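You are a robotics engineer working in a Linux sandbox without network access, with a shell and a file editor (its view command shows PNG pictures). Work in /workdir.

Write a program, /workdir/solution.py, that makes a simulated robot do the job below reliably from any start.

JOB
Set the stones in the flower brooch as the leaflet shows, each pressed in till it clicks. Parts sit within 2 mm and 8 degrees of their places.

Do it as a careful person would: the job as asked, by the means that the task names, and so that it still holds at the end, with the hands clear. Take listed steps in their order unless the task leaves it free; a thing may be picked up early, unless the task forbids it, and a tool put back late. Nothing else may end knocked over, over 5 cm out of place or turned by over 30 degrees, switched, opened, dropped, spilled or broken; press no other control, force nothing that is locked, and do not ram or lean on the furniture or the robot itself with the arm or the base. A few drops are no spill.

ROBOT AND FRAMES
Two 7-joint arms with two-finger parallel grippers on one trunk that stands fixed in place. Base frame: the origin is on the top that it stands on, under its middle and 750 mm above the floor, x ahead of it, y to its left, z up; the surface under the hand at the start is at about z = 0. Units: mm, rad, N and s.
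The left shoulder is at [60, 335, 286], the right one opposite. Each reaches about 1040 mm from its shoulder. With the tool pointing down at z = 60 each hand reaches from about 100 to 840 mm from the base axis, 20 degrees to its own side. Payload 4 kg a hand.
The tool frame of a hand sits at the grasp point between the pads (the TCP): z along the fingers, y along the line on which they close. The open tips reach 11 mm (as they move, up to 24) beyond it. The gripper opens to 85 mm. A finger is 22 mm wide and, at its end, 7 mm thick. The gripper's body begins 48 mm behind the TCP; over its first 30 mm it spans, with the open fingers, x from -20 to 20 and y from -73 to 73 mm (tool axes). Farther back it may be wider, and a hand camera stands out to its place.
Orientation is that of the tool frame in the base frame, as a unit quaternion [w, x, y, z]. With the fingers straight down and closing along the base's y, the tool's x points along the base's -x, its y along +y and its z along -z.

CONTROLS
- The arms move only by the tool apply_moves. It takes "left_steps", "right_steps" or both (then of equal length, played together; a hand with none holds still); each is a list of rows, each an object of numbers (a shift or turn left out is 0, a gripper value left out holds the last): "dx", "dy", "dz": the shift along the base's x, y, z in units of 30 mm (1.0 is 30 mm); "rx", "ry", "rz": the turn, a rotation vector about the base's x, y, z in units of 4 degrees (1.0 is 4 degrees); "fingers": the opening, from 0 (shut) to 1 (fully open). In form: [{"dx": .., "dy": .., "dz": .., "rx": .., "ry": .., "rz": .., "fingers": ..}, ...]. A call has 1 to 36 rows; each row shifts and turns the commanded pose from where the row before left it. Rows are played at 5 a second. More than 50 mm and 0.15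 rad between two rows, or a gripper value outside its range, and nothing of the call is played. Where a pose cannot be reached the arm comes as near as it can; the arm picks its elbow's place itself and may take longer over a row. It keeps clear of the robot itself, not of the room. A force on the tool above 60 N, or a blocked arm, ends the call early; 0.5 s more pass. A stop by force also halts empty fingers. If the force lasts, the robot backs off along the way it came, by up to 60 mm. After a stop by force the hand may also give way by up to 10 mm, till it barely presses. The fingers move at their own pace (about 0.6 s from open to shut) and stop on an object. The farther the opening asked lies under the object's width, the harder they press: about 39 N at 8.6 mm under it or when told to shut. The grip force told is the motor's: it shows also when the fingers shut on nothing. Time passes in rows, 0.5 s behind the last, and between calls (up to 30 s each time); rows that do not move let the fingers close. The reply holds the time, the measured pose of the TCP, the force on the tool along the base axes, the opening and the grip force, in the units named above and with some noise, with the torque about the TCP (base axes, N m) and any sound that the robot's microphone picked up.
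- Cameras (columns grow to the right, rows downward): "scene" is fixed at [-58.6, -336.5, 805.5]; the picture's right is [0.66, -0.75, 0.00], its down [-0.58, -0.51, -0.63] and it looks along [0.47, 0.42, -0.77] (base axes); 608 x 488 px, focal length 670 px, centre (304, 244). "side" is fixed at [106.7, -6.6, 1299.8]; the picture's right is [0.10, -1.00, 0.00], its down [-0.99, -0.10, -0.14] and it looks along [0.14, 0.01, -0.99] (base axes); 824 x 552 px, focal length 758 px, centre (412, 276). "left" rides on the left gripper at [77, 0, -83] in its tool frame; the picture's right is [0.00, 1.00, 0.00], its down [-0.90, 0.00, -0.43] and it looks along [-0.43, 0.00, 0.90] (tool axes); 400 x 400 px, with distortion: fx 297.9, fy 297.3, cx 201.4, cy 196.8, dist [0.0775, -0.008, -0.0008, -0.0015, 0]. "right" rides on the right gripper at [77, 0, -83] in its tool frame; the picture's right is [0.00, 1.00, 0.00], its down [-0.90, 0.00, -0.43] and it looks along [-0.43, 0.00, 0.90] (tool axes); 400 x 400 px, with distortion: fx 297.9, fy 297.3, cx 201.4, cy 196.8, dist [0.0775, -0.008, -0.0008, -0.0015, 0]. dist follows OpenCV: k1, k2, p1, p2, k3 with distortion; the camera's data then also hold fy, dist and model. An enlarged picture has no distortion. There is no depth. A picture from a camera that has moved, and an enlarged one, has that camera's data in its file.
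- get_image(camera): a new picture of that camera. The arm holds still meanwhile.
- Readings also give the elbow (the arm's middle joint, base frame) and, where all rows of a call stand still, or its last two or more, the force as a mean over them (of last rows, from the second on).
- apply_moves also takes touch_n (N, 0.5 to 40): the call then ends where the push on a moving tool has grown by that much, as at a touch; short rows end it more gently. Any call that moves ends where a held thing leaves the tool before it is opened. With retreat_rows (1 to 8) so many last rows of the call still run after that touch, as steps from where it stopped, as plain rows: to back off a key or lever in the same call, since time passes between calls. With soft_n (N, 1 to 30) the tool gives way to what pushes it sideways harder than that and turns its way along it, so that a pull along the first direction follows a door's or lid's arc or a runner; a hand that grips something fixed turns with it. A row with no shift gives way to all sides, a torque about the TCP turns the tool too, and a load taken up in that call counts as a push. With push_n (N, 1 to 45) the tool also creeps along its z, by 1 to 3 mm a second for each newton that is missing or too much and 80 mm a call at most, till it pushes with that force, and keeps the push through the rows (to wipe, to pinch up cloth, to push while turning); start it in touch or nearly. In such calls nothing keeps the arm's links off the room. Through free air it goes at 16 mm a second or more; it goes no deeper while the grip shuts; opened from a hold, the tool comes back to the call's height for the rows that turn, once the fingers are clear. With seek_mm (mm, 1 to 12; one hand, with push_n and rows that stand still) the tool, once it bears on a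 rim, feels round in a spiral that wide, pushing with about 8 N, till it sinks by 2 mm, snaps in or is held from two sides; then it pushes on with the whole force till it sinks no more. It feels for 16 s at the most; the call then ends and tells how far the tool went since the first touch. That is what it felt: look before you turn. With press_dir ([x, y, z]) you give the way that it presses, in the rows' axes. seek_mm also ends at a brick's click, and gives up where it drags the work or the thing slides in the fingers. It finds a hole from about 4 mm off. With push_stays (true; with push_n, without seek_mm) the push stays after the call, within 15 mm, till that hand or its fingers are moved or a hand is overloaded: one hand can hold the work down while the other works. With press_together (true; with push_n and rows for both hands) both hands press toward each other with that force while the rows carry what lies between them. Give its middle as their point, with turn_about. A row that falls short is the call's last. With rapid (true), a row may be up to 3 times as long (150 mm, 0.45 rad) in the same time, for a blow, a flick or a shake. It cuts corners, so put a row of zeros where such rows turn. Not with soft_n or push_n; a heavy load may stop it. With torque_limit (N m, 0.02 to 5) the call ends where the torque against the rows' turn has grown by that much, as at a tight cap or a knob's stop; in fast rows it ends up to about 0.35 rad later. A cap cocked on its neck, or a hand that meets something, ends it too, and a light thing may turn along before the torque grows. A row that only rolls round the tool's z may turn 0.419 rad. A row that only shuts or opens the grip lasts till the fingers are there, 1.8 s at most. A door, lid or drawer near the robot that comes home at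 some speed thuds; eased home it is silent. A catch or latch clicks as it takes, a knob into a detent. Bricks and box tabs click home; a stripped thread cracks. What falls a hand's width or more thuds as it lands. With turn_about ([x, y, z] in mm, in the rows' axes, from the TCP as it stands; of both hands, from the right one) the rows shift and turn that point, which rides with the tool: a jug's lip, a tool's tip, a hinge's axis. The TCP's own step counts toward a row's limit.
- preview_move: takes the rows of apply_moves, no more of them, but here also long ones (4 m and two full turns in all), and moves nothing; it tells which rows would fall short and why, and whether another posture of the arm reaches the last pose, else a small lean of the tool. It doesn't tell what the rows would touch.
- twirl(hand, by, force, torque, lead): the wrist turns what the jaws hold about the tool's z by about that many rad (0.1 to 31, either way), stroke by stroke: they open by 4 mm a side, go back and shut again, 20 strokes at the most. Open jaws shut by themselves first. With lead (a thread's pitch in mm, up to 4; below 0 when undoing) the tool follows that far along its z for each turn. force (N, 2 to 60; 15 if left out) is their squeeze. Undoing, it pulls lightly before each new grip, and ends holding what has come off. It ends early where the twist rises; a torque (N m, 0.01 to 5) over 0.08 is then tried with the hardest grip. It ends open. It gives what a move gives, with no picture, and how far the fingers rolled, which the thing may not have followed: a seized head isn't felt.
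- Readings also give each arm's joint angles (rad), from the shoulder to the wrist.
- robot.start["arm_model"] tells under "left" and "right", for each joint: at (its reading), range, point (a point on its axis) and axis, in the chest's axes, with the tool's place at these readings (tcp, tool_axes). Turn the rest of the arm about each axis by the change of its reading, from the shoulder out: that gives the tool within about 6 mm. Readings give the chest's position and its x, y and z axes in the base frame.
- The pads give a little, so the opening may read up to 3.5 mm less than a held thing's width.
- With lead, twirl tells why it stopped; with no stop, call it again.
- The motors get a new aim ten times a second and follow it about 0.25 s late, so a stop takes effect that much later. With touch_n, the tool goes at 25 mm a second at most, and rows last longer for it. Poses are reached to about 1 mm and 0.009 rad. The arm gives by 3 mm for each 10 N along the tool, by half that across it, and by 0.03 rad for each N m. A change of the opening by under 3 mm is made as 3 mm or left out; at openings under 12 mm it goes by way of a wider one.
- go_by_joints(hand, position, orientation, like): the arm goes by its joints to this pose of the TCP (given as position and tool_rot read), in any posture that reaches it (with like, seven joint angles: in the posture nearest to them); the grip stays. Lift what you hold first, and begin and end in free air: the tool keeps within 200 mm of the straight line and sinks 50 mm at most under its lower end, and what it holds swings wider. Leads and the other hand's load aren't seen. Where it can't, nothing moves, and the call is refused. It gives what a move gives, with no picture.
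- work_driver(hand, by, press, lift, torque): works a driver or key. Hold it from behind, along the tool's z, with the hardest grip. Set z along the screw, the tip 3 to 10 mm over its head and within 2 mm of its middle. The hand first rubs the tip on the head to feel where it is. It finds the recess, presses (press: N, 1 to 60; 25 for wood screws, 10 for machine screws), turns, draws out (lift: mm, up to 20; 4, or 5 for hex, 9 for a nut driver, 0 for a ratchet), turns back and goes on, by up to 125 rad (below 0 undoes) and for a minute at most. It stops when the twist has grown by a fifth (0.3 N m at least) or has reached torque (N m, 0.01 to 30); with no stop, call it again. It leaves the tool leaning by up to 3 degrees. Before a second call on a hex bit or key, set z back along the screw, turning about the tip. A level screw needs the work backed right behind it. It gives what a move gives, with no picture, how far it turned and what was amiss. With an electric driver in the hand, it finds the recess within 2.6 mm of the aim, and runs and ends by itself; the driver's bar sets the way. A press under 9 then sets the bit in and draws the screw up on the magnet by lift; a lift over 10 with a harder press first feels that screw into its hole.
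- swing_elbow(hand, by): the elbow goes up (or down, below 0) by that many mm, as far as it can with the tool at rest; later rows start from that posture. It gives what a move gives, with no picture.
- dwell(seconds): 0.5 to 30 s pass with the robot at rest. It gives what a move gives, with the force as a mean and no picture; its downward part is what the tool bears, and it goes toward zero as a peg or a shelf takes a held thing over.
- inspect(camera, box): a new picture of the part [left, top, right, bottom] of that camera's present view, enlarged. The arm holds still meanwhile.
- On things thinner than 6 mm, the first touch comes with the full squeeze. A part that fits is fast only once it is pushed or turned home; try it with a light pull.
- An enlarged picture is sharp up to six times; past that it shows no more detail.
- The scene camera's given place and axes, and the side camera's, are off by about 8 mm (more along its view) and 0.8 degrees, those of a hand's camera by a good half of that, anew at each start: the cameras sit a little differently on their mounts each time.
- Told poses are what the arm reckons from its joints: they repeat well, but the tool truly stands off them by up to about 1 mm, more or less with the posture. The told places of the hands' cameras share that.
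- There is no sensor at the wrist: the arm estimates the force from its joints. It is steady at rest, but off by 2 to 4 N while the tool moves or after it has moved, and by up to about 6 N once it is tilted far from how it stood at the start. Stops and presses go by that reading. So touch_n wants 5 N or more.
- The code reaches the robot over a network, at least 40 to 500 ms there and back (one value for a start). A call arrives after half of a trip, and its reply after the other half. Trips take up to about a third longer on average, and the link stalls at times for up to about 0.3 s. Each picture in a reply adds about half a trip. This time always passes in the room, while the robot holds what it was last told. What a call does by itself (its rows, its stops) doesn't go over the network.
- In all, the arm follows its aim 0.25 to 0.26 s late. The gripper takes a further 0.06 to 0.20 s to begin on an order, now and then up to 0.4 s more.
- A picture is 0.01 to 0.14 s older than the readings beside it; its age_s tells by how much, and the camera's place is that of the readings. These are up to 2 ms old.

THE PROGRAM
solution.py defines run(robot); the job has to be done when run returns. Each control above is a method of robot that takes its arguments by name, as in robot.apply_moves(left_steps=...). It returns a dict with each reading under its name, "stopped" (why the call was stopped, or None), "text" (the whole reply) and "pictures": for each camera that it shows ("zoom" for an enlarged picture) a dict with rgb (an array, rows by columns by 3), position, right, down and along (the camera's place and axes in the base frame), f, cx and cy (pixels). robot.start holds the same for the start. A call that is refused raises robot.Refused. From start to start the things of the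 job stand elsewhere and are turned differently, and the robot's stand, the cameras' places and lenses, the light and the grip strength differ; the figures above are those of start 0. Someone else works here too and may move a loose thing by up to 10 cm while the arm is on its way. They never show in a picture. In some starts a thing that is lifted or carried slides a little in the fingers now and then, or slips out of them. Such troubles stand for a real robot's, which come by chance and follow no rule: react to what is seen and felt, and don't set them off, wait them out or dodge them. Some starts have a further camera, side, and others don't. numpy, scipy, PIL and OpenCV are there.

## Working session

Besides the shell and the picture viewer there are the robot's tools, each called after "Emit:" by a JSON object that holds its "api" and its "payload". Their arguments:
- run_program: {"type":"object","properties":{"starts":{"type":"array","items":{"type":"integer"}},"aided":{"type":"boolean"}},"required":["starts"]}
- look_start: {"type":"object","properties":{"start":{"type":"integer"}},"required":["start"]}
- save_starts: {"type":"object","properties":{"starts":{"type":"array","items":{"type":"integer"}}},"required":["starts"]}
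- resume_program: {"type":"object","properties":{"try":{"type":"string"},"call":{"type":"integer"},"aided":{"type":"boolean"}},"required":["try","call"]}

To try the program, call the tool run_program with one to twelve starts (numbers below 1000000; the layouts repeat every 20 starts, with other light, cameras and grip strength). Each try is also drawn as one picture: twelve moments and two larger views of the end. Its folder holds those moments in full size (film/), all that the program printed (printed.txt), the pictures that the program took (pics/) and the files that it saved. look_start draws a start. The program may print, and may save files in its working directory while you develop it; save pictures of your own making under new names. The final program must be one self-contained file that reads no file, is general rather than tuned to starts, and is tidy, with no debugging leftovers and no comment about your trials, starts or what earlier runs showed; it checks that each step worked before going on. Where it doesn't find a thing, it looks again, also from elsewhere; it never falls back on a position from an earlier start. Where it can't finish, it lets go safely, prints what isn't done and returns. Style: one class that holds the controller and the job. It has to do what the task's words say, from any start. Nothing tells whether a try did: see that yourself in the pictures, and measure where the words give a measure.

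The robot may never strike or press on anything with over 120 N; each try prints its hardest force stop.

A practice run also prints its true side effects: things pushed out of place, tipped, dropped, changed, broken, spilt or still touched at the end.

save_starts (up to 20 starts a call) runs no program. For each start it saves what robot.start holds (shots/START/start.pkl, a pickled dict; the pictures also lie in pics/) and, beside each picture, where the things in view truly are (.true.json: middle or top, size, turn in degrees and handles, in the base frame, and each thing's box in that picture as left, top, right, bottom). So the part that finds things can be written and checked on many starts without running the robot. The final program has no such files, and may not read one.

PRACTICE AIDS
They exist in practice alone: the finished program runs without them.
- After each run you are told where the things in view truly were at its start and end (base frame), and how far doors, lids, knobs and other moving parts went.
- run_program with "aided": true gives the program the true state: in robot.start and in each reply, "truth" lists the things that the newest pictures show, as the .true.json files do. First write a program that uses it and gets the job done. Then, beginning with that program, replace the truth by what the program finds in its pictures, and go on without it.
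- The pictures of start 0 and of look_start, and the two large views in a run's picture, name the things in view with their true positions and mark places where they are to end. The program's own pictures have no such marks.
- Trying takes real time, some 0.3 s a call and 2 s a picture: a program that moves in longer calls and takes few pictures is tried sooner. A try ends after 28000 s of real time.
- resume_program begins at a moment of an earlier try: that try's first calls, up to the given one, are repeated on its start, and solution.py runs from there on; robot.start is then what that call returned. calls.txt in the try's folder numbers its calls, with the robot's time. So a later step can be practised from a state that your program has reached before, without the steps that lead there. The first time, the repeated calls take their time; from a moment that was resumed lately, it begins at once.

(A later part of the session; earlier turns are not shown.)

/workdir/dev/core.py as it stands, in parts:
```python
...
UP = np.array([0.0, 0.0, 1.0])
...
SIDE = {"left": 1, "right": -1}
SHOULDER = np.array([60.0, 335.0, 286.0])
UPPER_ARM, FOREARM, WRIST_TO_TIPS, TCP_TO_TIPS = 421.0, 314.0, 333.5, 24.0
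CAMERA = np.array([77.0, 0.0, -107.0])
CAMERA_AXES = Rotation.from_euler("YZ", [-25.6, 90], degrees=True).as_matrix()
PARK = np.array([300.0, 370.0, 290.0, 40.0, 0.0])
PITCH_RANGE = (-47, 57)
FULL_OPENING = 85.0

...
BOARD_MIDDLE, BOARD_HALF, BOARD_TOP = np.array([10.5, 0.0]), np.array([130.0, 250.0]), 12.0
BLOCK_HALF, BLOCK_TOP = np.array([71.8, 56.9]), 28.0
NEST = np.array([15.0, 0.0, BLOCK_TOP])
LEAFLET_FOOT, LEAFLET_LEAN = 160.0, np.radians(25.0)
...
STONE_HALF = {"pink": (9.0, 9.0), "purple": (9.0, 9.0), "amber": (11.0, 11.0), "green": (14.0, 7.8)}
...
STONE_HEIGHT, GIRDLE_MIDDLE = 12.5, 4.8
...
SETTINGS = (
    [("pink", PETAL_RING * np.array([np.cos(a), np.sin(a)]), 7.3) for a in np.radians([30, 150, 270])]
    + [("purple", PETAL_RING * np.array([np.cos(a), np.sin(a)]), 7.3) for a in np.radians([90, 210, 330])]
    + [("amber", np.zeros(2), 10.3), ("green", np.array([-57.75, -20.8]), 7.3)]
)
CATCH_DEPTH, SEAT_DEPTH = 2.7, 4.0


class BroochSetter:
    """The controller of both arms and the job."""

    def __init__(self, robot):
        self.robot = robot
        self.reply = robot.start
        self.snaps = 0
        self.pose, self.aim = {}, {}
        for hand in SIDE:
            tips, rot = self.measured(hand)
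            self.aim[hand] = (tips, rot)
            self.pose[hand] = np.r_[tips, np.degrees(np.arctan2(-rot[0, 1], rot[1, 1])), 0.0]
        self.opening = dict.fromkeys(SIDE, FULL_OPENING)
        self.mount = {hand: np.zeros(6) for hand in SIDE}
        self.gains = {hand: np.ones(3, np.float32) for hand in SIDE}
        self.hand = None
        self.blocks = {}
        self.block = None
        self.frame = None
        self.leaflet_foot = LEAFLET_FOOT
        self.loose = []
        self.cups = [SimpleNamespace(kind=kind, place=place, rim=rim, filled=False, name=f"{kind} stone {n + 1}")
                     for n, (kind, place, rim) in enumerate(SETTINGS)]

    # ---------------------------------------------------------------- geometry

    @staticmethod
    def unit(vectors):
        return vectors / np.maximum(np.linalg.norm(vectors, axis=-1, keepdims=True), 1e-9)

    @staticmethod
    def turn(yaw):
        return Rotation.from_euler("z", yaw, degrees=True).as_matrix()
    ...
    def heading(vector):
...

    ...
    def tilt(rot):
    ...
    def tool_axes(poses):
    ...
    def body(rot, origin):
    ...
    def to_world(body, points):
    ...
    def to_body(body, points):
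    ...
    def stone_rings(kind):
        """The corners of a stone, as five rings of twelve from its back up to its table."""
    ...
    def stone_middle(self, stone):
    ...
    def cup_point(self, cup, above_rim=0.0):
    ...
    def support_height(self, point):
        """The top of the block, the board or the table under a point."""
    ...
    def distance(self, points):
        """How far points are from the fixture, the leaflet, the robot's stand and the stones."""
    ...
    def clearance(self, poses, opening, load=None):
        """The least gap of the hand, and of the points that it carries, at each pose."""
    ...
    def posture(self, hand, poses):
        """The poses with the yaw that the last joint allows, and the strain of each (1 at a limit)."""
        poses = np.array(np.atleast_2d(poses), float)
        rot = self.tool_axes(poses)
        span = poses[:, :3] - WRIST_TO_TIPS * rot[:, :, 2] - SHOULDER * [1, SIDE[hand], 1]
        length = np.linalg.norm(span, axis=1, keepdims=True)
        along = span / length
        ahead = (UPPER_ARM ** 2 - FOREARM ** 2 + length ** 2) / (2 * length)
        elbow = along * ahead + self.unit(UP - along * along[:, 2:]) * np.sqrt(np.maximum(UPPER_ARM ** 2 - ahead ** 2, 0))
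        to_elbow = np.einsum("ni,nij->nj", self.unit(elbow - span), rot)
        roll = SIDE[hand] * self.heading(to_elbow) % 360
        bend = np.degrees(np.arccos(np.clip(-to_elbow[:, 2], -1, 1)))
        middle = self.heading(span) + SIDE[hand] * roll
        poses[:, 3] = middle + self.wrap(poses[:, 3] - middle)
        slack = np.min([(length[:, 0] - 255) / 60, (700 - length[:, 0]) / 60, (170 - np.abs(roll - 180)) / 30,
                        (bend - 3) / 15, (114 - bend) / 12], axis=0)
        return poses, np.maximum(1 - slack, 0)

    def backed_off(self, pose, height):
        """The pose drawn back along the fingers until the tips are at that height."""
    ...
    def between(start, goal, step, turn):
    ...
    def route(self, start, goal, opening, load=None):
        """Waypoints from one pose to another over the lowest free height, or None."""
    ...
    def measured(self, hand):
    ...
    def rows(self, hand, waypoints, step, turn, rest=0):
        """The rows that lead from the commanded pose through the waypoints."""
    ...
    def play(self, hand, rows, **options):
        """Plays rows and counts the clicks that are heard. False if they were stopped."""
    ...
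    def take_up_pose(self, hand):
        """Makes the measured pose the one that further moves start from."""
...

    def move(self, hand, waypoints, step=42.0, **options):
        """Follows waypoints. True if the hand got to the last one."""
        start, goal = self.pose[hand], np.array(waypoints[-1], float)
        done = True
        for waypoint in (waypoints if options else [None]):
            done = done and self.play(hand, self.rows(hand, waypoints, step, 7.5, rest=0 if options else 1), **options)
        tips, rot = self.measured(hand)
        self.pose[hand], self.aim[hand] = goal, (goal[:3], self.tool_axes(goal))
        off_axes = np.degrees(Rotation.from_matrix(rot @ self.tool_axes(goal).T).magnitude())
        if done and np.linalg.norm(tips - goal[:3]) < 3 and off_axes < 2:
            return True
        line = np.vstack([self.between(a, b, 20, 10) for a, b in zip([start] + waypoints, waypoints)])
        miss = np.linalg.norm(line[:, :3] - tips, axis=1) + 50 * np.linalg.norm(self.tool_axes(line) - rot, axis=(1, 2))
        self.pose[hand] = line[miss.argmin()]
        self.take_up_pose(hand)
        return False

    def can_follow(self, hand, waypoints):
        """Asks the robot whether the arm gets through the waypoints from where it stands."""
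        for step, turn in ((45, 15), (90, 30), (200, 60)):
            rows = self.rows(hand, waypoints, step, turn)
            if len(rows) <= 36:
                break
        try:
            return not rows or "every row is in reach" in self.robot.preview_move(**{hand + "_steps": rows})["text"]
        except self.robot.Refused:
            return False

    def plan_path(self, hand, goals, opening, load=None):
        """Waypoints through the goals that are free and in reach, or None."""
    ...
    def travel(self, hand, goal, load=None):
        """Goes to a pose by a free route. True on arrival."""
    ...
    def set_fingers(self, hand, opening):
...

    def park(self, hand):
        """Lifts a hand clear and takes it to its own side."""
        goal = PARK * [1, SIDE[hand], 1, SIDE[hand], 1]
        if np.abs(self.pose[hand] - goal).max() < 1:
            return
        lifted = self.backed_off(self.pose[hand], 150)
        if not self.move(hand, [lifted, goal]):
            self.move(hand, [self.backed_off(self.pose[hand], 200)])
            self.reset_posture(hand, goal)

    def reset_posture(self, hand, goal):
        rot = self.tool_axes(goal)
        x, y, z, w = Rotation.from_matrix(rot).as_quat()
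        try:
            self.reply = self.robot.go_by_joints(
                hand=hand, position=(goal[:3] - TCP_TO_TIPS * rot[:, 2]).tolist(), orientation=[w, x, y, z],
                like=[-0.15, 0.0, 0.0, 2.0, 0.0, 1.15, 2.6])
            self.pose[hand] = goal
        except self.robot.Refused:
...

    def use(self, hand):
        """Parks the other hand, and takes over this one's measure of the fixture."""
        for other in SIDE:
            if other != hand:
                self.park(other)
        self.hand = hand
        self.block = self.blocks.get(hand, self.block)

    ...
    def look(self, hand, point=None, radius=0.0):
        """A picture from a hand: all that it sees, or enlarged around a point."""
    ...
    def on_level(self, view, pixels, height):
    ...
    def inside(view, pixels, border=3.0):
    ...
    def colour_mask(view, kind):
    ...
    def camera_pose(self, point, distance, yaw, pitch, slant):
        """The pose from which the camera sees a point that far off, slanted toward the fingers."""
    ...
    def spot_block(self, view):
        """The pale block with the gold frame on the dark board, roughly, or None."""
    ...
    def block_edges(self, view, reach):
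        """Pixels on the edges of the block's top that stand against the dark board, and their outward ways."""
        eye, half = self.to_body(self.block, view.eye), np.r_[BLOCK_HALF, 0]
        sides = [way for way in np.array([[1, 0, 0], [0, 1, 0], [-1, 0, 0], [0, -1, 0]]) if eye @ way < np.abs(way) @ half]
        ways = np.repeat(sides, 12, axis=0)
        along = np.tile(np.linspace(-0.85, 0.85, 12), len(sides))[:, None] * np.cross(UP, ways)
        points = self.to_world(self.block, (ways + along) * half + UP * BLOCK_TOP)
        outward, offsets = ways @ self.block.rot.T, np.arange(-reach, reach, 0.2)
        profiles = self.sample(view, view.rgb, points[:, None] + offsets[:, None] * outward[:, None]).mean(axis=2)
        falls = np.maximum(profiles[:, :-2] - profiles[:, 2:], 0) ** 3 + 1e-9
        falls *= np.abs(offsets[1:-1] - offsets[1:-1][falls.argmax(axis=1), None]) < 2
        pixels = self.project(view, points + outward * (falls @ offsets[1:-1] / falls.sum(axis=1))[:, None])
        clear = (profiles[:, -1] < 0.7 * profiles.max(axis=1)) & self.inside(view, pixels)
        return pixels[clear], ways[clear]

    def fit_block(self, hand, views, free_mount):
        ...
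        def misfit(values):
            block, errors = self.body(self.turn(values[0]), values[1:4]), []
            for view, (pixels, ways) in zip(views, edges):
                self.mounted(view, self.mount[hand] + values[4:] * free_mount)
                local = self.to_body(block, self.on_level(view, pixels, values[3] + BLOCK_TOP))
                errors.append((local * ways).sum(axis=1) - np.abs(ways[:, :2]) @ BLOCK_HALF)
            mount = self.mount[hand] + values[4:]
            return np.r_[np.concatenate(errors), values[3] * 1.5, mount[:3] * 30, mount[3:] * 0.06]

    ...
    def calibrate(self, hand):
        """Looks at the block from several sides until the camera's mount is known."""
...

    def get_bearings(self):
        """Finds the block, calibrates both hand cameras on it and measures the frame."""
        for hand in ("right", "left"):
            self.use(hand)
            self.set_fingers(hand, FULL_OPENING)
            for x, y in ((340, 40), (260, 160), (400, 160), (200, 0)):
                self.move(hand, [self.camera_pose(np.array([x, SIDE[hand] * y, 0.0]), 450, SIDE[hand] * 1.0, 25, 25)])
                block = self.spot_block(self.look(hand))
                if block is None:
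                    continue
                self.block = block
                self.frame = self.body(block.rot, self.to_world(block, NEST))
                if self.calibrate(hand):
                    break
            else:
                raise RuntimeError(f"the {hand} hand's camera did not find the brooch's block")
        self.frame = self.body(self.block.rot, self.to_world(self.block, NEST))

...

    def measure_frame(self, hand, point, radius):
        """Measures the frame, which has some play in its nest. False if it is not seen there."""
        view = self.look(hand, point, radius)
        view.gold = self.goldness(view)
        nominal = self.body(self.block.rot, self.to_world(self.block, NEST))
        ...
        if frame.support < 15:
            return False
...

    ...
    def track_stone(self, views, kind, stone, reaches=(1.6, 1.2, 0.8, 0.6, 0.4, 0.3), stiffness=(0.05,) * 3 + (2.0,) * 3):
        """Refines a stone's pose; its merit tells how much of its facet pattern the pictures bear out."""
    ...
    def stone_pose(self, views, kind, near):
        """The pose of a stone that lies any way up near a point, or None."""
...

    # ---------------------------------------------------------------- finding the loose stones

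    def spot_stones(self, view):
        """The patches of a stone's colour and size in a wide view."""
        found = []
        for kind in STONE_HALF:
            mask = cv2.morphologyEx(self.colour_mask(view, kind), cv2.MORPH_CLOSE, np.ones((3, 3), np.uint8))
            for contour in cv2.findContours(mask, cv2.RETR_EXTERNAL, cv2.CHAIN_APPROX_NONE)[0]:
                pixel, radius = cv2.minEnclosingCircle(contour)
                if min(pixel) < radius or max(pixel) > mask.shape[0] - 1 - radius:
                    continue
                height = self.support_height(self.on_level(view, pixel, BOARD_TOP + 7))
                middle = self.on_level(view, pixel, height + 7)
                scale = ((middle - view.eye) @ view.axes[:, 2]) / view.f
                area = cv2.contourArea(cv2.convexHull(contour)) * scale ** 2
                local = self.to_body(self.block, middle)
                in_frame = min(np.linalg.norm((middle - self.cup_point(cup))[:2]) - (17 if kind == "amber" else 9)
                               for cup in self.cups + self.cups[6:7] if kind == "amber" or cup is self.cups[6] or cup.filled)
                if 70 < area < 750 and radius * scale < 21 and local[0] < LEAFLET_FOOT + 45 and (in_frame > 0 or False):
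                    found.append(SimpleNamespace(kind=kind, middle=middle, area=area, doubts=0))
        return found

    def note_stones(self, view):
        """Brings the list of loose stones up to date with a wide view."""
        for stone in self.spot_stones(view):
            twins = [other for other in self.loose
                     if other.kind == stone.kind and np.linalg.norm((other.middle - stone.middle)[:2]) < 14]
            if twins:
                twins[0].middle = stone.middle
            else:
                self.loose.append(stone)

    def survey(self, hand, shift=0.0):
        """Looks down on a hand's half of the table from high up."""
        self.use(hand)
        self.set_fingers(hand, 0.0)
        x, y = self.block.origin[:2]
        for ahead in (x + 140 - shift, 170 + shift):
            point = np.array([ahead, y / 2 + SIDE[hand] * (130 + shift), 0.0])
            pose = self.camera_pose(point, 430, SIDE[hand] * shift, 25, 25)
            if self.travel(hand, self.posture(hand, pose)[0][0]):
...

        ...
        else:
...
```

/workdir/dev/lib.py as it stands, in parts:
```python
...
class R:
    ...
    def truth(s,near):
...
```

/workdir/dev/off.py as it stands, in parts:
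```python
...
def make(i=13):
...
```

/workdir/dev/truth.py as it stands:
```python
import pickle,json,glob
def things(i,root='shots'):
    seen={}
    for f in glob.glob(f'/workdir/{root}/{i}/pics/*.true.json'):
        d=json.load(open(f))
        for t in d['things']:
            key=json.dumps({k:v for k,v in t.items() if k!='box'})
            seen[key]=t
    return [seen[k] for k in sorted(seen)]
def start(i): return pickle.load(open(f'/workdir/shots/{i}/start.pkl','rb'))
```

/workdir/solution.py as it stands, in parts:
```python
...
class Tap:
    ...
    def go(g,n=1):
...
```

```bash
cd /workdir; python3 - <<'E'
s=open('dev/core.py').read()
def rep(a,b,new):
    global s
    i=s.index(a); j=s.index(b,i) if b else len(s)
    s=s[:i]+new+s[j:]
def sub(a,b):
    global s
    assert s.count(a)==1,(a,s.count(a))
    s=s.replace(a,b)
sub('BLOCK_HALF, BLOCK_TOP = np.array([71.8, 56.9]), 28.0','BLOCK_HALF, BLOCK_TOP, BLOCK_EDGE = np.array([72.8, 57.85]), 28.0, 27.0')
sub('(ways + along) * half + UP * BLOCK_TOP','(ways + along) * half + UP * BLOCK_EDGE')
sub('values[3] + BLOCK_TOP','values[3] + BLOCK_EDGE')
sub('PARK = np.array([300.0, 370.0, 290.0, 40.0, 0.0])\nPITCH_RANGE = (-47, 57)\n','PARK = np.array([310.0, 340.0, 170.0, 35.0, 15.0])\nPARK_JOINTS = np.array([-0.15, 0.25, 0.0, 2.0, 0.0, 1.15, 2.6])\n')
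sub('''(bend - 3) / 15, (114 - bend) / 12], axis=0)''','''(bend - 3) / 15, (114 - bend) / 12,
                        (np.linalg.norm(span - UP * UPPER_ARM, axis=1) - FOREARM - 15) / 50], axis=0)''')
sub('''        self.loose = []
''','''        self.loose = []
        self.dice = np.random.default_rng(0)
''')
sub('''name=f"{kind} stone {n + 1}")
                     for n, (kind, place, rim) in enumerate(SETTINGS)]''','''tries=0)
                     for kind, place, rim in SETTINGS]''')

rep('    def move(self, hand','    def can_follow','''    def move(self, hand, waypoints, step=42.0, **options):
        """Follows waypoints. True if the hand got to the last one."""
        start, goal = self.pose[hand], np.array(waypoints[-1], float)
        done = self.play(hand, self.rows(hand, waypoints, step, 7.5, rest=0 if options else 1), **options)
        (tips, rot), aimed = self.measured(hand), self.tool_axes(goal)
        if done and np.linalg.norm(tips - goal[:3]) < 3 and np.linalg.norm(rot - aimed) < 0.05:
            self.pose[hand], self.aim[hand] = goal, ((goal[:3] + tips) / 2, aimed)
            return True
        line = np.vstack([self.between(a, b, 20, 10) for a, b in zip([start] + waypoints, waypoints)])
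        miss = np.linalg.norm(line[:, :3] - tips, axis=1) + 50 * np.linalg.norm(self.tool_axes(line) - rot, axis=(1, 2))
        self.pose[hand] = line[miss.argmin()]
        self.take_up_pose(hand)
        return False

    def feel(self, hand, goal, force, step):
        """Moves toward a pose until it meets that force. Gives the way that was left."""
        if self.move(hand, [goal], step, touch_n=force):
            return 0.0
        return float(np.linalg.norm(self.pose[hand][:3] - goal[:3]))

''')
rep('    def park(self, hand):','    def use(self','''    def park(self, hand):
        """Takes a hand to its own side, and its arm back to the posture with the elbow up."""
        goal = PARK * [1, SIDE[hand], 1, SIDE[hand], 1]
        if np.abs(self.pose[hand] - goal).max() > 1 and not (self.block and self.travel(hand, goal)):
            self.move(hand, [np.r_[self.pose[hand][:2], max(self.pose[hand][2], goal[2]), self.pose[hand][3:]], goal])
        drift = np.abs(self.reply[hand + "_joint angles"] - PARK_JOINTS).max()
        if self.pose[hand][2] > 120 and (drift > 1.2 or np.abs(self.pose[hand] - goal).max() > 1):
            rot = self.tool_axes(goal)
            try:
                self.reply = self.robot.go_by_joints(
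                    hand=hand, position=(goal[:3] - TCP_TO_TIPS * rot[:, 2]).tolist(),
                    orientation=np.roll(Rotation.from_matrix(rot).as_quat(), 1).tolist(), like=PARK_JOINTS.tolist())
                self.pose[hand] = goal
            except self.robot.Refused:
                pass
            self.take_up_pose(hand)

''')
sub('''        for other in SIDE:
            if other != hand:
                self.park(other)
        self.hand = hand
''','''        if hand != self.hand:
            self.park("left" if hand == "right" else "right")
        self.hand = hand
''')
rep('    def get_bearings(self):','    # ------','''    def look_down(self, hand, x, y, yaw=10.0):
        """A wide view of the table around a point from high up, or None."""
        poses = [self.camera_pose(np.array([x, y, 0.0]), 430, SIDE[hand] * yaw, pitch, pitch) for pitch in (25, 35, 45, 10)]
        poses, strain = self.posture(hand, poses)
        pose = poses[np.argmin(strain + [0, 0.1, 0.3, 0.3])]
        return self.look(hand) if (self.travel(hand, pose) if self.block else self.move(hand, [pose])) else None

    def find_block(self, hand):
        """Looks for the block from above, from one place after another, and calibrates the camera on it."""
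        self.use(hand)
        self.set_fingers(hand, FULL_OPENING)
        for x, y in ((310, 20), (260, 120), (370, 100), (230, -40)):
            view = self.look_down(hand, x, SIDE[hand] * y)
            block = view and self.spot_block(view)
            if block:
                self.block, self.frame = block, self.body(block.rot, self.to_world(block, NEST))
                if self.calibrate(hand):
                    self.frame = self.body(self.block.rot, self.to_world(self.block, NEST))
                    return
            self.park(hand)
        raise RuntimeError(f"the {hand} hand's camera does not find the brooch's block")

''')
sub('''    def measure_frame(self, hand, point, radius):
        """Measures the frame, which has some play in its nest. False if it is not seen there."""
        view = self.look(hand, point, radius)
''','''    def measure_frame(self, view):
        """Measures the frame, which has some play in its nest. False if it is not seen there."""
''')
rep('    # ---------------------------------------------------------------- finding the loose stones',None,'''    # ---------------------------------------------------------------- finding the loose stones

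    def spot_stones(self, view):
        """The patches of a stone's colour and size in a wide view that are not part of the brooch."""
        found = []
        for kind in STONE_HALF:
            mask = cv2.morphologyEx(self.colour_mask(view, kind), cv2.MORPH_CLOSE, np.ones((3, 3), np.uint8))
            for contour in cv2.findContours(mask, cv2.RETR_EXTERNAL, cv2.CHAIN_APPROX_NONE)[0]:
                pixel, radius = cv2.minEnclosingCircle(contour)
                height = self.support_height(self.on_level(view, pixel, BOARD_TOP + 7))
                middle = self.on_level(view, pixel, height + (10 if height == BLOCK_TOP else 7))
                scale = ((middle - view.eye) @ view.axes[:, 2]) / view.f
                area = cv2.contourArea(cv2.convexHull(contour)) * scale ** 2
                if not (70 < area < 750 and radius * scale < 21 and self.inside(view, np.array(pixel), radius)):
                    continue
                is_set = any(np.linalg.norm((middle - self.cup_point(cup))[:2]) < 9 for cup in self.cups if cup.filled)
                is_gold = kind == "amber" and height == BLOCK_TOP
                beyond = self.to_body(self.block, middle)[0] - LEAFLET_FOOT
                if not is_set and not is_gold and beyond < 45:
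                    found.append(self.spot(kind, middle, max(beyond, 0) / 50))
        return found

    @staticmethod
    def spot(kind, middle, doubt):
        return SimpleNamespace(kind=kind, middle=middle, doubt=doubt)

    def note_stones(self, view):
        """Brings the list of loose stones up to date with a wide view."""
        for spot in self.spot_stones(view):
            twins = [other for other in self.loose
                     if other.kind == spot.kind and np.linalg.norm((other.middle - spot.middle)[:2]) < 14]
            if twins:
                twins[0].middle = spot.middle
            else:
                self.loose.append(spot)

    def survey(self, hand, shift=0.0):
        """Looks down on a hand's half of the table."""
        self.use(hand)
        self.set_fingers(hand, 0.0)
        x, y = self.block.origin[:2]
        for ahead in (x + 120 - shift, 170 - shift):
            view = self.look_down(hand, ahead, y / 3 + SIDE[hand] * (120 + shift), 10 + abs(shift))
            if view:
                self.note_stones(view)

    def hands_for(self, point):
        """Both hands, the one first that reaches a point with more ease."""
        def effort(hand):
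            span = np.linalg.norm(point[:2] - SHOULDER[:2] * [1, SIDE[hand]])
            return max(span - 450, 3 * (340 - span), 0) + 25 * (hand != self.hand)

        return sorted(SIDE, key=effort)

    def viewpoints(self, hand, middle):
        """Pairs of free poses from which a hand's camera sees a point from two directions, the best first."""
        options = []
        for yaw, pitch in itertools.product(range(0, 360, 15), (0, 15, -12, 28)):
            pair, strain = self.posture(hand, [self.camera_pose(middle, 180, yaw, pitch, 0),
                                               self.camera_pose(middle, 195, yaw, pitch, 35)])
            eyes = pair[:, :3] + self.tool_axes(pair) @ CAMERA
            sight = middle + self.unit(eyes - middle)[:, None] * np.arange(12, 150, 6)[:, None]
            hidden = max(0, 11 - self.distance(sight).min())
            if strain.max() < 1 and abs(pair[0, 3] - pair[1, 3]) < 1:
                swing = abs(pair[0, 3] - self.pose[hand][3])
                options.append((2 * strain.max() + abs(pitch) / 20 + hidden / 3 + swing / 200 + self.dice.random() / 3, pair))
        return (pair for _, pair in sorted(options, key=lambda option: option[0]) if self.clearance(pair, 60.0).min() > 8)

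    def examine(self, spot):
        """Looks closely at a spotted stone and takes it off the list. Gives its pose, or None."""
        self.loose = [other for other in self.loose if other is not spot]
        for hand in self.hands_for(spot.middle):
            self.use(hand)
            pairs = itertools.islice(self.viewpoints(hand, spot.middle), 8)
            pair = next((pair for pair in pairs if self.plan_path(hand, pair, 60.0)), None)
            if pair is not None and self.travel(hand, pair[0]):
                break
        else:
            self.loose.append(self.spot(spot.kind, spot.middle, spot.doubt + 1))
            return None
        self.set_fingers(hand, 60.0)
        self.note_stones(self.look(hand))
        near = [other for other in self.loose if other.kind == spot.kind and np.linalg.norm(other.middle - spot.middle) < 20]
        found = min(near, key=lambda other: np.linalg.norm(other.middle - spot.middle), default=spot)
        if found is spot and self.support_height(spot.middle) < BLOCK_TOP:
            return None
        self.loose = [other for other in self.loose if np.linalg.norm(other.middle - found.middle) > 8]
        views = [self.look(hand, found.middle, 21)]
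        if self.travel(hand, pair[1]):
            views.append(self.look(hand, found.middle, 21))
            stone = self.stone_pose(views, spot.kind, found.middle)
            if stone and stone.merit > LEAST_MERIT:
                stone.doubt = spot.doubt
                return self.settled(stone)
        self.loose.append(self.spot(spot.kind, found.middle, spot.doubt + 1))
        return None

    def settled(self, stone):
        """The stone's pose, with its height drawn toward that of what it lies on."""
        corners = self.to_world(stone, self.stone_rings(stone.kind).reshape(-1, 3))
        gap = min(corner[2] - self.support_height(corner) for corner in corners)
        if abs(gap) < 2:
            stone.origin = stone.origin - 0.6 * gap * UP
        self.leaflet_foot = max(self.leaflet_foot, self.to_body(self.block, corners)[:, 0].max())
        return stone

    def find_stone(self, cup):
        """The pose of a loose stone for a setting, or None. Looks round again when the list has none."""
        for shift in (0, 45, -45, 90):
            for hand in self.hands_for(self.block.origin):
                if any(spot.kind == cup.kind and spot.doubt < 1 for spot in self.loose):
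                    break
                self.survey(hand, shift)
            spots = [spot for spot in self.loose if spot.kind == cup.kind]
            if spots:
                return self.examine(min(spots, key=lambda spot: spot.doubt + np.linalg.norm(spot.middle - self.block.origin) / 1000))
        raise RuntimeError(f"no loose {cup.kind} stone is to be seen")

    # ---------------------------------------------------------------- planning grasps

    def held_points(self, stone, pose):
        """A stone's corners in the axes of the hand that takes it at a pose."""
        return (self.to_world(stone, self.stone_rings(stone.kind).reshape(-1, 3)) - pose[:3]) @ self.tool_axes(pose)

    def grasp(self, hand, stone, pose):
        """A grasp at a pose with the widest opening that fits there, or None."""
        points = self.held_points(stone, pose)
        width = np.ptp(points[:, 1])
        for opening in (width + 10, width + 5.5):
            if self.clearance([pose, self.backed_off(pose, pose[2] + 8)], opening).min() > 0.6:
                return SimpleNamespace(hand=hand, pose=pose, opening=opening, width=width, points=points, put=None)
        return None

    def setting_grasps(self, hand, stone, cup):
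        """Upright grasps with which a stone goes straight into its setting, each with its cost."""
        if self.tilt(stone.rot) > 8:
            return
        symmetry = 180 if cup.kind == "green" else 30
        turns, width = np.arange(0, 360, symmetry), 2 * STONE_HALF[cup.kind][1]
        places = []
        for turn, offset, height in itertools.product(turns, (0, 4, -4), (4.3, 5.3)):
            yaw = self.heading(self.frame.rot[:, 1]) + turn
            tips = self.cup_point(cup, height - CATCH_DEPTH) + self.turn(yaw)[:, 0] * offset
            (pose,), (strain,) = self.posture(hand, np.r_[tips, yaw, 0])
            room = min(self.clearance(pose, width + 3.5)[0], 1.5)
            if strain < 1 and room > 0:
                places.append((2 * strain - 2 * room + abs(offset) / 10 + height / 3, pose, offset, height))
        options = []
        for (cost, place, offset, height), turn in itertools.product(sorted(places, key=lambda entry: entry[0])[:6], turns):
            yaw = self.heading(stone.rot[:, 0]) + turn
            tips = stone.origin + UP * height + self.turn(yaw)[:, 0] * offset
            (pose,), (strain,) = self.posture(hand, np.r_[tips, yaw, 0])
            if strain < 1:
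                swing = abs(pose[3] - place[3]) + abs(pose[3] - self.pose[hand][3]) / 2
                cramped = 6 - min(self.clearance(pose + [0, 0, 1, 0, 0], width + 10)[0], 4)
                options.append((cost + 2 * strain + swing / 200 + cramped / 2 + self.dice.random() * cup.tries / 4, pose, place))
        for _, pose, place in sorted(options, key=lambda option: option[0]):
            grasp = self.grasp(hand, stone, pose)
            if grasp:
                grasp.place = place
                yield grasp

    def turning_grasps(self, hand, stone, cup):
        """Grasps with which a stone is brought to a free spot and turned toward upright, the best first."""
        axis = stone.rot[:, 2]
        yaws = np.add.outer([self.heading(axis), self.heading(stone.rot[:, 0])], np.arange(0, 360, 15)).ravel()
        grid = np.array(list(itertools.product(yaws, PITCHES, (0, 3, -3, 6, -6), (5, 3, 1.5))))
        yaw, pitch, offset, depth = grid.T
        rots = self.tool_axes(np.c_[np.zeros((len(grid), 3)), yaw, pitch])
        tips = self.to_world(stone, UP * GIRDLE_MIDDLE) + rots[:, :, 0] * offset[:, None] + rots[:, :, 2] * depth[:, None]
        poses, strain = self.posture(hand, np.c_[tips, yaw, pitch])
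        closing = np.abs(rots[:, :, 1] @ stone.rot)
        square = closing.max(axis=1) if stone.kind == "green" else np.maximum(closing[:, 2], np.hypot(*closing[:, :2].T))
        skew = np.degrees(np.arccos(np.clip(square, 0, 1)))
        corners = self.to_world(stone, self.stone_rings(stone.kind).reshape(-1, 3))
        usable = (strain < 1) & (tips[:, 2] - 11 * np.abs(np.sin(np.radians(pitch))) > corners[:, 2].min() + 0.6)
        cost = skew / 4 + (5 - depth) / 2 + np.abs(offset) / 8 + np.abs(pitch) / 90 + 2 * strain
        poses, rots, cost = poses[usable], rots[usable], cost[usable] + self.dice.random(usable.sum()) * cup.tries / 4
        held, axes = (corners - poses[:, None, :3]) @ rots, axis @ rots
        ups = self.tool_axes(np.c_[np.zeros((len(PITCHES), 4)), PITCHES])[:, 2]
        heights = held @ ups.T
        tilts = np.degrees(np.arccos(np.clip(axes @ ups.T, -1, 1)))
        drop = np.maximum(heights.min(axis=1) + 11 * np.abs(np.sin(np.radians(PITCHES))), 0)
        on_end = np.maximum(np.ptp(heights, axis=1) - 2 * STONE_HALF[stone.kind][1] - 4, 0)
        total = cost[:, None] + np.interp(tilts, *LANDING_COST) + drop / 3 + on_end / 2 + np.abs(PITCHES) / 90
        blocked = set()
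        for row, column in zip(*np.unravel_index(np.argsort(total, axis=None), total.shape)):
            grasp = None if row in blocked else self.grasp(hand, stone, poses[row])
            blocked.add(row)
            if grasp:
                grasp.cost, grasp.put = total[row, column], self.put_down_pose(grasp, cup, PITCHES[column], tilts[row, column])
                if grasp.put is not None:
                    yield grasp

    def put_down_pose(self, grasp, cup, pitch, tilt):
        """A pose that lays a held stone on a free spot of the board where it can be taken again, or None."""
        setter = self.hands_for(self.cup_point(cup))[0]
        spots = self.to_world(self.block, [[x, side * y, BOARD_TOP] for x in (-70, -30, 10, 50)
                                           for y in (105, 140, 175, 205) for side in (1, -1)])
        room = np.array([min([np.linalg.norm(spot - other.middle) for other in self.loose] + [70]) for spot in spots])
        grid = np.array(list(itertools.product(range(len(spots)), range(0, 360, 15))))
        poses = np.c_[spots[grid[:, 0]], grid[:, 1], np.full(len(grid), pitch)]
        points = grasp.points @ self.tool_axes([0, 0, 0, 0, pitch]).T
        poses[:, 2] += max(-points[:, 2].min(), 11 * abs(np.sin(np.radians(pitch))))
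        poses, strain = self.posture(grasp.hand, poses)
        again = np.c_[poses[:, :4], np.full(len(grid), -0.8 * pitch if tilt > 60 else 0.0)]
        strain_again = self.posture(grasp.hand if tilt > 60 else setter, again)[1]
        cost = 2 * strain + strain_again + (70 - room[grid[:, 0]]) / 10 + np.abs(poses[:, 3] - grasp.pose[3]) / 200
        cost += np.linalg.norm(poses[:, :2] - grasp.pose[:2], axis=1) / 400 + self.dice.random(len(grid)) * cup.tries / 6
        for index in np.argsort(np.where(strain < 1, cost, np.inf))[:min(40, (strain < 1).sum())]:
            if self.clearance(np.array([poses[index], again[index]]) + [0, 0, 9, 0, 0], grasp.width + 12).min() > 4:
                return poses[index]
        return None

    def workable(self, grasp):
        """Whether the arm gets to a grasp, and on with the stone to where it is to go."""
        self.use(grasp.hand)
        hand, goal = grasp.hand, grasp.place if grasp.put is None else grasp.put
        there = self.route(self.pose[hand], grasp.pose, grasp.opening)
        onward = self.route(grasp.pose, goal, grasp.width, grasp.points)
        return bool(there and onward) and self.can_follow(hand, there + onward)

    def plan_grasp(self, stone, cup):
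        """The best grasp: one for setting the stone if there is any, or else one for turning it. Or None."""
        hands = self.hands_for(stone.origin)
        for hand in hands:
            for grasp in itertools.islice(self.setting_grasps(hand, stone, cup), 6):
                if self.workable(grasp):
                    return grasp
        grasps = [grasp for hand in hands for grasp in itertools.islice(self.turning_grasps(hand, stone, cup), 12)]
        grasps.sort(key=lambda grasp: grasp.cost + (grasp.hand != self.hand))
        return next((grasp for grasp in grasps if self.workable(grasp)), None)

    # ---------------------------------------------------------------- handling a stone

    def holds(self, grasp):
        width, force = self.reply[grasp.hand + "_grip_width"], self.reply[grasp.hand + "_gripper_force"]
        return force > 6 and width > self.opening[grasp.hand] + 1

    def release(self, hand, by):
        """Opens the fingers a little and draws them back."""
        self.set_fingers(hand, self.reply[hand + "_grip_width"] + by)
        self.move(hand, [self.backed_off(self.pose[hand], self.pose[hand][2] + 40)], 10.0)

    def pick(self, grasp, stone):
        """Takes and lifts a stone after a last look at it. Gives its pose in the hand, or None."""
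        hand = grasp.hand
        self.set_fingers(hand, grasp.opening)
        along = np.r_[self.tool_axes(grasp.pose)[:, 2], 0, 0]
        if not self.travel(hand, grasp.pose - 38 * along):
            return None
        view = self.look(hand, self.stone_middle(stone), 21)
        seen = self.track_stone([view], stone.kind, stone, (2.5, 1.6, 1.0, 0.6, 0.4, 0.3), (1.0,) * 3 + (300.0,) * 3)
        shift = self.stone_middle(seen) - self.stone_middle(stone)
        if seen.merit < LEAST_MERIT or np.linalg.norm(shift) > 4:
            return None
        if grasp.put is None:
            sight = self.stone_middle(seen) - view.eye
            shift -= sight * shift[2] / sight[2]
        seen.origin = seen.origin + shift - (self.stone_middle(seen) - self.stone_middle(stone))
        left = self.feel(hand, grasp.pose + np.r_[shift, 0, 0], 8.0, 4.0)
        if left > 2.5:
            self.release(hand, 0)
            return None
        tips, rot = self.measured(hand)
        self.set_fingers(hand, grasp.width - 4.5)
        if self.holds(grasp):
            self.move(hand, [self.pose[hand] + [0, 0, 3, 0, 0], self.backed_off(self.pose[hand] + [0, 0, 3, 0, 0], 60)], 12.0)
        if not self.holds(grasp):
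            self.release(hand, 10)
            return None
        held = self.body(rot.T @ seen.rot, (seen.origin - tips) @ rot)
        held.origin[1] -= self.stone_middle(held)[1]
        held.kind = stone.kind
        return held

    def put_down(self, grasp, goal):
        """Lays the held stone on the board."""
        hand = grasp.hand
        above = goal + [0, 0, 12, 0, 0]
        if self.travel(hand, above, grasp.points) and self.holds(grasp):
            self.feel(hand, goal - [0, 0, 4, 0, 0], 6.0, 1.5)
        middle = self.pose[hand][:3] + self.tool_axes(self.pose[hand]) @ grasp.points.mean(axis=0)
        self.release(hand, 8)
        return np.r_[middle[:2], self.support_height(middle) + 7]

    def check_grip(self, grasp, held):
        """The stone's pose in the hand as the camera sees it, or None if it has shifted or tipped."""
        tips, rot = self.measured(grasp.hand)
        expected = self.body(rot @ held.rot, tips + rot @ held.origin)
        view = self.look(grasp.hand, self.stone_middle(expected), 19)
        seen = self.track_stone([view], held.kind, expected, (1.6, 1.0, 0.6, 0.4, 0.3), (1.0, 1.0, 30.0, 60.0, 60.0, 60.0))
        if seen.merit < LEAST_MERIT / 2 or np.linalg.norm(seen.origin - expected.origin) > 1.5 or self.tilt(seen.rot) > 6:
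            return None
        return self.body(rot.T @ seen.rot, (seen.origin - tips) @ rot)

    def insert(self, grasp, held, cup):
        """Lowers the held stone into its setting until it rests on the catch. True if it does."""
        hand = grasp.hand
        if not self.travel(hand, grasp.place + [0, 0, 42, 0, 0], grasp.points) or not self.holds(grasp):
            return False
        if not self.measure_frame(self.look(hand, self.cup_point(cup), 62)):
            return False
        held = self.check_grip(grasp, held)
        if held is None:
            return False
        yaw = grasp.place[3]
        if cup.kind == "green":
            yaw -= self.wrap(self.heading(self.tool_axes(grasp.place) @ held.rot[:, 0]) - self.heading(self.frame.rot[:, 1]), 180)
        rim = np.r_[self.cup_point(cup) - self.tool_axes([0, 0, 0, yaw, 0]) @ held.origin, yaw, 0]
        for nudge in ((0, 0), (0.9, 0), (-0.9, 0), (0, 0.9), (0, -0.9)):
            target = rim + np.r_[nudge, 0, 0, 0]
            self.move(hand, [target + [0, 0, 8, 0, 0]], 12.0)
            self.feel(hand, target + [0, 0, 2, 0, 0], 8.0, 3.0)
            self.take_up_pose(hand)
            self.feel(hand, target - [0, 0, 8, 0, 0], 6.0, 1.0)
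            if not self.holds(grasp):
                break
            if rim[2] - self.pose[hand][2] > CATCH_DEPTH - 1.1:
                return True
        self.move(hand, [self.backed_off(self.pose[hand], 70)], 12.0)
        return False

    def rests_in(self, stone, cup):
        """Whether a stone lies upright in its setting."""
        offset = stone.origin - self.cup_point(cup, -CATCH_DEPTH)
        return np.linalg.norm(offset[:2]) < 2 and offset[2] < 2 and self.tilt(stone.rot) < 9

    def see_in_setting(self, hand, cup):
        """Whether the camera shows the right stone lying upright in a setting."""
        expected = self.body(self.frame.rot @ self.turn(90), self.cup_point(cup, -CATCH_DEPTH - 0.5))
        view = self.look(hand, self.stone_middle(expected), 21)
        starts = [self.body(expected.rot @ self.turn(spin), expected.origin) for spin in ((0,) if cup.kind == "green" else (0, 10, 20))]
        seen = max((self.track_stone([view], cup.kind, start, (1.2, 0.8, 0.6, 0.4, 0.3), (1.0, 1.0, 30.0, 30.0, 30.0, 2.0))
                    for start in starts), key=lambda stone: stone.merit)
        return seen.merit > LEAST_MERIT / 2 and self.rests_in(seen, cup)

    def press(self, hand, cup):
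        """Presses on a stone with the shut fingers, harder each time, until it clicks. True if it does."""
        top = self.cup_point(cup, STONE_HEIGHT - CATCH_DEPTH)
        yaws = self.pose[hand][3] + np.array([0, 30, -30, 60, -60, 90, -90])
        poses, strain = self.posture(hand, [np.r_[top, yaw, 0] for yaw in yaws])
        pose, snaps = poses[np.argmin(np.maximum(strain, 0.6))], self.snaps
        if not self.travel(hand, pose + [0, 0, 22, 0, 0]):
            return False
        self.set_fingers(hand, 0.0)
        self.feel(hand, pose + [0, 0, 2, 0, 0], 8.0, 4.0)
        for force in (24.0, 34.0, 40.0):
            if self.snaps == snaps:
                self.feel(hand, pose - [0, 0, 20, 0, 0], force, 1.0)
                self.move(hand, [pose + [0, 0, 3, 0, 0]], 5.0)
        self.move(hand, [pose + [0, 0, 40, 0, 0]], 20.0)
        return self.snaps > snaps

    # ---------------------------------------------------------------- the job

    def try_stone(self, cup):
        """Does the next thing that a setting needs: sets a stone, or lays one ready. False at a setback."""
        stone = self.find_stone(cup)
        if stone is None:
            return False
        spot = self.spot(cup.kind, self.stone_middle(stone), stone.doubt + 0.5)
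        if self.rests_in(stone, cup):
            cup.filled = self.press(self.hand, cup)
            if cup.filled:
                return True
        grasp = self.plan_grasp(stone, cup)
        held = grasp and self.pick(grasp, stone)
        if not held:
            self.loose.append(spot)
            return False
        if grasp.put is not None:
            self.loose.append(self.spot(cup.kind, self.put_down(grasp, grasp.put), stone.doubt - 0.1))
            return True
        snaps = self.snaps
        if not self.insert(grasp, held, cup):
            goal = self.put_down_pose(grasp, cup, 0.0, 0.0)
            self.loose.append(self.spot(cup.kind, self.put_down(grasp, grasp.pose if goal is None else goal), stone.doubt))
            return False
        self.release(grasp.hand, 3.8)
        cup.filled = self.snaps > snaps or (self.see_in_setting(grasp.hand, cup) and self.press(grasp.hand, cup))
        if not cup.filled:
            self.loose.append(self.spot(cup.kind, self.cup_point(cup, 4.0), -1.0))
        return cup.filled

    def run(self):
        try:
            for hand in ("right", "left"):
                self.find_block(hand)
                self.survey(hand)
            for cup in self.cups:
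                for _ in range(16):
                    if not self.try_stone(cup):
                        cup.tries += 1
                    if cup.filled:
                        break
                else:
                    raise RuntimeError(f"a {cup.kind} stone would not go into its setting")
        except (RuntimeError, self.robot.Refused) as trouble:
            print(f"Not done: {trouble}. Still to be set: {', '.join(cup.kind for cup in self.cups if not cup.filled)}.")
        for hand in SIDE:
            self.park(hand)


def run(robot):
    BroochSetter(robot).run()
''')
sub('CATCH_DEPTH, SEAT_DEPTH = 2.7, 4.0\n','''CATCH_DEPTH, SEAT_DEPTH = 2.7, 4.0

# How much of a stone's facet pattern the pictures must bear out; the leans of the hand with which
# a stone is turned over; and how much work is left after it is laid down with a given tilt.
LEAST_MERIT = 6.0
PITCHES = np.array([-45.0, -38, -30, -20, -10, 0, 10, 20, 30, 38, 45, 52])
LANDING_COST = ([0, 20, 45, 60, 75, 85, 95, 105, 120, 170, 180], [0, 0.8, 4, 9, 7, 6, 6.5, 10, 14, 13, 12])
''')
open('dev/core.py','w').write(s)
E
cat > dev/harness.py <<'E'

# ======================= development harness (never part of the final program)
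import pickle, time, traceback
class Tap:
    def __init__(s, robot): s._r=robot; s.start=robot.start; s.Refused=robot.Refused; s.truth=robot.start.get('truth',[]); s.n=0; s.fmax=0
    def __getattr__(s, name):
        f=getattr(s._r,name)
        def call(**k):
            o=f(**k); s.n+=1
            if o.get('truth') and name in('inspect','get_image'): s.truth=o['truth']
            if name=='preview_move':
                if 'every row' not in o['text']: log(s,'    preview:',o['text'][:150].replace('\n',' '))
            else:
                extra=[l for l in o['text'].split('\n') if l.startswith('heard') or 'reach' in l or not (l.startswith(('left','right','chest','clock','stopped','taken')) or 'times; it has' in l or 'of its own' in l)]
                if o.get('stopped') and 'as was asked' not in o['stopped']: extra.append(o['stopped'])
                if extra: log(s,'    ',name,[e[:200] for e in extra])
            return o
        return call
LOG=open('log.txt','w')
def log(tap,*a):
    print(f'[{tap.n}]',*a,file=LOG,flush=True)
def nearest_truth(tap,p):
    ts=[t for t in tap.truth if 'stone' in t['name']]
    if not ts: return None
    t=min(ts,key=lambda t:np.linalg.norm(np.array(t['centre'])-p)); return [t.get(k) for k in ('centre','yaw','tilt')]
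def slim(v):
    return dict(rgb=np.clip(v.rgb*1.0,0,400).astype(np.float16),f=v.f,centre=v.centre,axes=v.axes,eye=v.eye,told_axes=v.told_axes,told_eye=v.told_eye)
def describe(s,st):
    if st is None: return 'None'
    m=s.stone_middle(st); low=s.to_world(st,s.stone_rings(st.kind).reshape(-1,3))[:,2].min()
    return f'{st.kind} mid {m.round(1)} tilt {s.tilt(st.rot):.0f} yaw {s.heading(st.rot[:,0]):.0f} low {low:.1f} merit {st.merit:.0f} | truth {nearest_truth(s.robot,m)}'
def dump(s,tag,**k):
    pickle.dump(dict(k,block=s.block,frame=s.frame,filled=[c.filled for c in s.cups],hand=s.hand,pose=s.pose[s.hand],opening=s.opening[s.hand]),open(f'd{s.robot.n:04d}_{tag}.pkl','wb'))
DEPTH={}
def wrap(name,after):
    if not hasattr(BroochSetter,name): return
    f=getattr(BroochSetter,name)
    def g(s,*a,**k):
        t=time.process_time(); DEPTH[name]=DEPTH.get(name,0)+1
        try: o=f(s,*a,**k)
        finally: DEPTH[name]-=1
        after(s,o,time.process_time()-t,*a,**k); return o
    setattr(BroochSetter,name,g)
L=lambda s,*a: log(s.robot,*a)
def _pose(s,o,t,views,kind,near,*a):
    L(s,'pose',describe(s,o),f'{t:.1f}s'); dump(s,'pose',views=[slim(v) for v in views],kind=kind,near=near,truth=nearest_truth(s.robot,near),out=o)
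wrap('stone_pose',_pose)
def _track(s,o,t,views,kind,st,*a,**k):
    if DEPTH.get('stone_pose'): return
    tag='pre' if DEPTH.get('pick') else 'grip' if DEPTH.get('check_grip') else 'cup'
    L(s,'  ',tag,'shift',(s.stone_middle(o)-s.stone_middle(st)).round(2),describe(s,o)); dump(s,tag,views=[slim(v) for v in views],kind=kind,start=st,out=o,truth=nearest_truth(s.robot,o.origin))
wrap('track_stone',_track)
def _solve(s,o,t,hand,views,*a):
    if len(views)>=5 or o>0.5:
        L(s,'mount',hand,len(views),round(o,2),np.degrees(s.mount[hand][:3]).round(2),s.mount[hand][3:].round(1),s.block.origin.round(2),round(s.heading(s.block.rot[:,0]),2))
        if o>0.5: dump(s,'cal',views=[slim(v) for v in views],mount=s.mount[hand])
wrap('fit_block',_solve)
wrap('spot_block',lambda s,o,t,v: o is None and L(s,'SPOT_BLOCK FAILED'))
def _move(s,o,t,hand,w,*a,**k):
    if not o and 'touch_n' not in k: L(s,'MOVE FAILED',hand,np.round(w[-1],1),'at',s.pose[hand].round(1),s.reply[hand+'_joint angles'])
wrap('move',_move)
wrap('feel',lambda s,o,t,hand,g,f,st: L(s,'     feel',f,'left',round(o,1),'off',(s.measured(hand)[0]-g[:3]).round(2),'z',s.measured(hand)[0][2].round(1),s.reply[hand+'_force']))
wrap('travel',lambda s,o,t,hand,g,*a,**k: o or L(s,'TRAVEL FAILED',hand,np.round(g,1),'from',s.pose[hand].round(1)))
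wrap('survey',lambda s,o,t,*a,**k: L(s,'survey',a,' '.join(f'{x.kind}{x.middle[:2].round().astype(int)}' for x in s.loose)))
def _frame(s,o,t,view,*a):
    L(s,'   frame',o,(s.to_body(s.block,s.frame.origin)-NEST).round(2),Rotation.from_matrix(s.block.rot.T@s.frame.rot).as_rotvec(degrees=True).round(2),round(getattr(s.frame,'support',0))); dump(s,'frame',views=[slim(view)],ok=o)
wrap('measure_frame',_frame)
wrap('examine',lambda s,o,t,spot: o or L(s,'EXAMINE FAILED',spot.kind,spot.middle.round(),spot.doubt))
wrap('plan_grasp',lambda s,o,t,st,cup: L(s,'  plan',o and (o.hand,o.pose.round(1).tolist(),round(float(o.opening),1),'SET' if o.put is None else 'PUT',(o.place if o.put is None else o.put).round(1).tolist(),round(float(getattr(o,'cost',0)),1)),f'{t:.1f}s'))
wrap('pick',lambda s,o,t,g,st: L(s,'  pick',o.origin.round(2) if o else 'FAILED',s.reply[g.hand+'_grip_width'],s.reply[g.hand+'_gripper_force']))
wrap('check_grip',lambda s,o,t,g,h: o or L(s,'  GRIP CHECK FAILED'))
wrap('insert',lambda s,o,t,g,h,c: o or L(s,'  INSERT FAILED',s.reply[g.hand+'_grip_width']))
wrap('see_in_setting',lambda s,o,t,*a: o or L(s,'  NOT SEEN IN SETTING'))
wrap('press',lambda s,o,t,*a: o or L(s,'  PRESS FAILED'))
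wrap('try_stone',lambda s,o,t,c: L(s,'== try',[x is c for x in s.cups].index(True),c.kind,o,'filled' if c.filled else '',f"t={s.reply['clock']:.0f}"))
def run(robot):
    np.set_printoptions(suppress=True,legacy='1.25')
    s=BroochSetter(Tap(robot)); s.run()
    print('filled',sum(c.filled for c in s.cups),'tries',[c.tries for c in s.cups])
E
cat dev/core.py dev/harness.py > solution.py
cat > dev/t_plan.py <<'E'
from off import *
import time,itertools
# offline feasibility of calibration poses, viewpoints and grasps for the true layouts
for i in range(20):
    T=truth.things(i); s=make(i)
    b=[t for t in T if 'work board' in t['name']][0]['centre']
    s.block=s.body(np.eye(3),[b[0]-10.5,b[1],0]); s.frame=s.body(np.eye(3),s.to_world(s.block,NEST))
    if i==0: print([t for t in T if 'stone' in t['name']][0])
    out=[]
    for hand in SIDE:
        ps=[s.camera_pose(s.to_world(s.block,UP*28),d,SIDE[hand]*y,p,20) for y,p,d in ((20, 20, 280), (20, -12, 240), (100, 10, 220), (190, -12, 260), (190, 20, 230),(140, -10, 240), (60, 25, 240), (60, -12, 260), (230, -5, 250))]
        ps,st=s.posture(hand,ps); out.append(''.join('x' if a>=1 else 'c' if c<5 else '.' for a,c in zip(st,s.clearance(ps,85))))
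    print(i,b[:2],out)
E
cd dev; python3 t_plan.py
```

```text
{'name': 'centre stone', 'centre': [403.0, 3.0, 18.0], 'size': [22.0, 22.0, 12.0], 'yaw': 171.0, 'tilt': 0, 'foot_top_z': [12.0, 25.0], 'box': [35, 100, 58, 121]}
0 [300.0, -50.0] ['.........', '.........']
1 [300.0, 50.0] ['.........', '.........']
2 [300.0, -50.0] ['.........', '.........']
3 [250.0, 0.0] ['.........', '.........']
4 [250.0, 50.0] ['.........', '.........']
5 [300.0, 50.0] ['.........', '.........']
6 [300.0, 50.0] ['.........', '.........']
7 [250.0, -50.0] ['.........', '.........']
8 [300.0, -100.0] ['.........', '.........']
9 [300.0, 50.0] ['.........', '.........']
10 [300.0, 50.0] ['.........', '.........']
11 [250.0, -100.0] ['.........', '.........']
12 [300.0, -50.0] ['.........', '.........']
13 [300.0, 50.0] ['.........', '.........']
14 [300.0, 50.0] ['.........', '.........']
15 [300.0, -50.0] ['.........', '.........']
16 [300.0, -50.0] ['.........', '.........']
17 [250.0, -50.0] ['.........', '.........']
18 [200.0, 0.0] ['.........', '.........']
19 [250.0, -50.0] ['.........', '.........']
```

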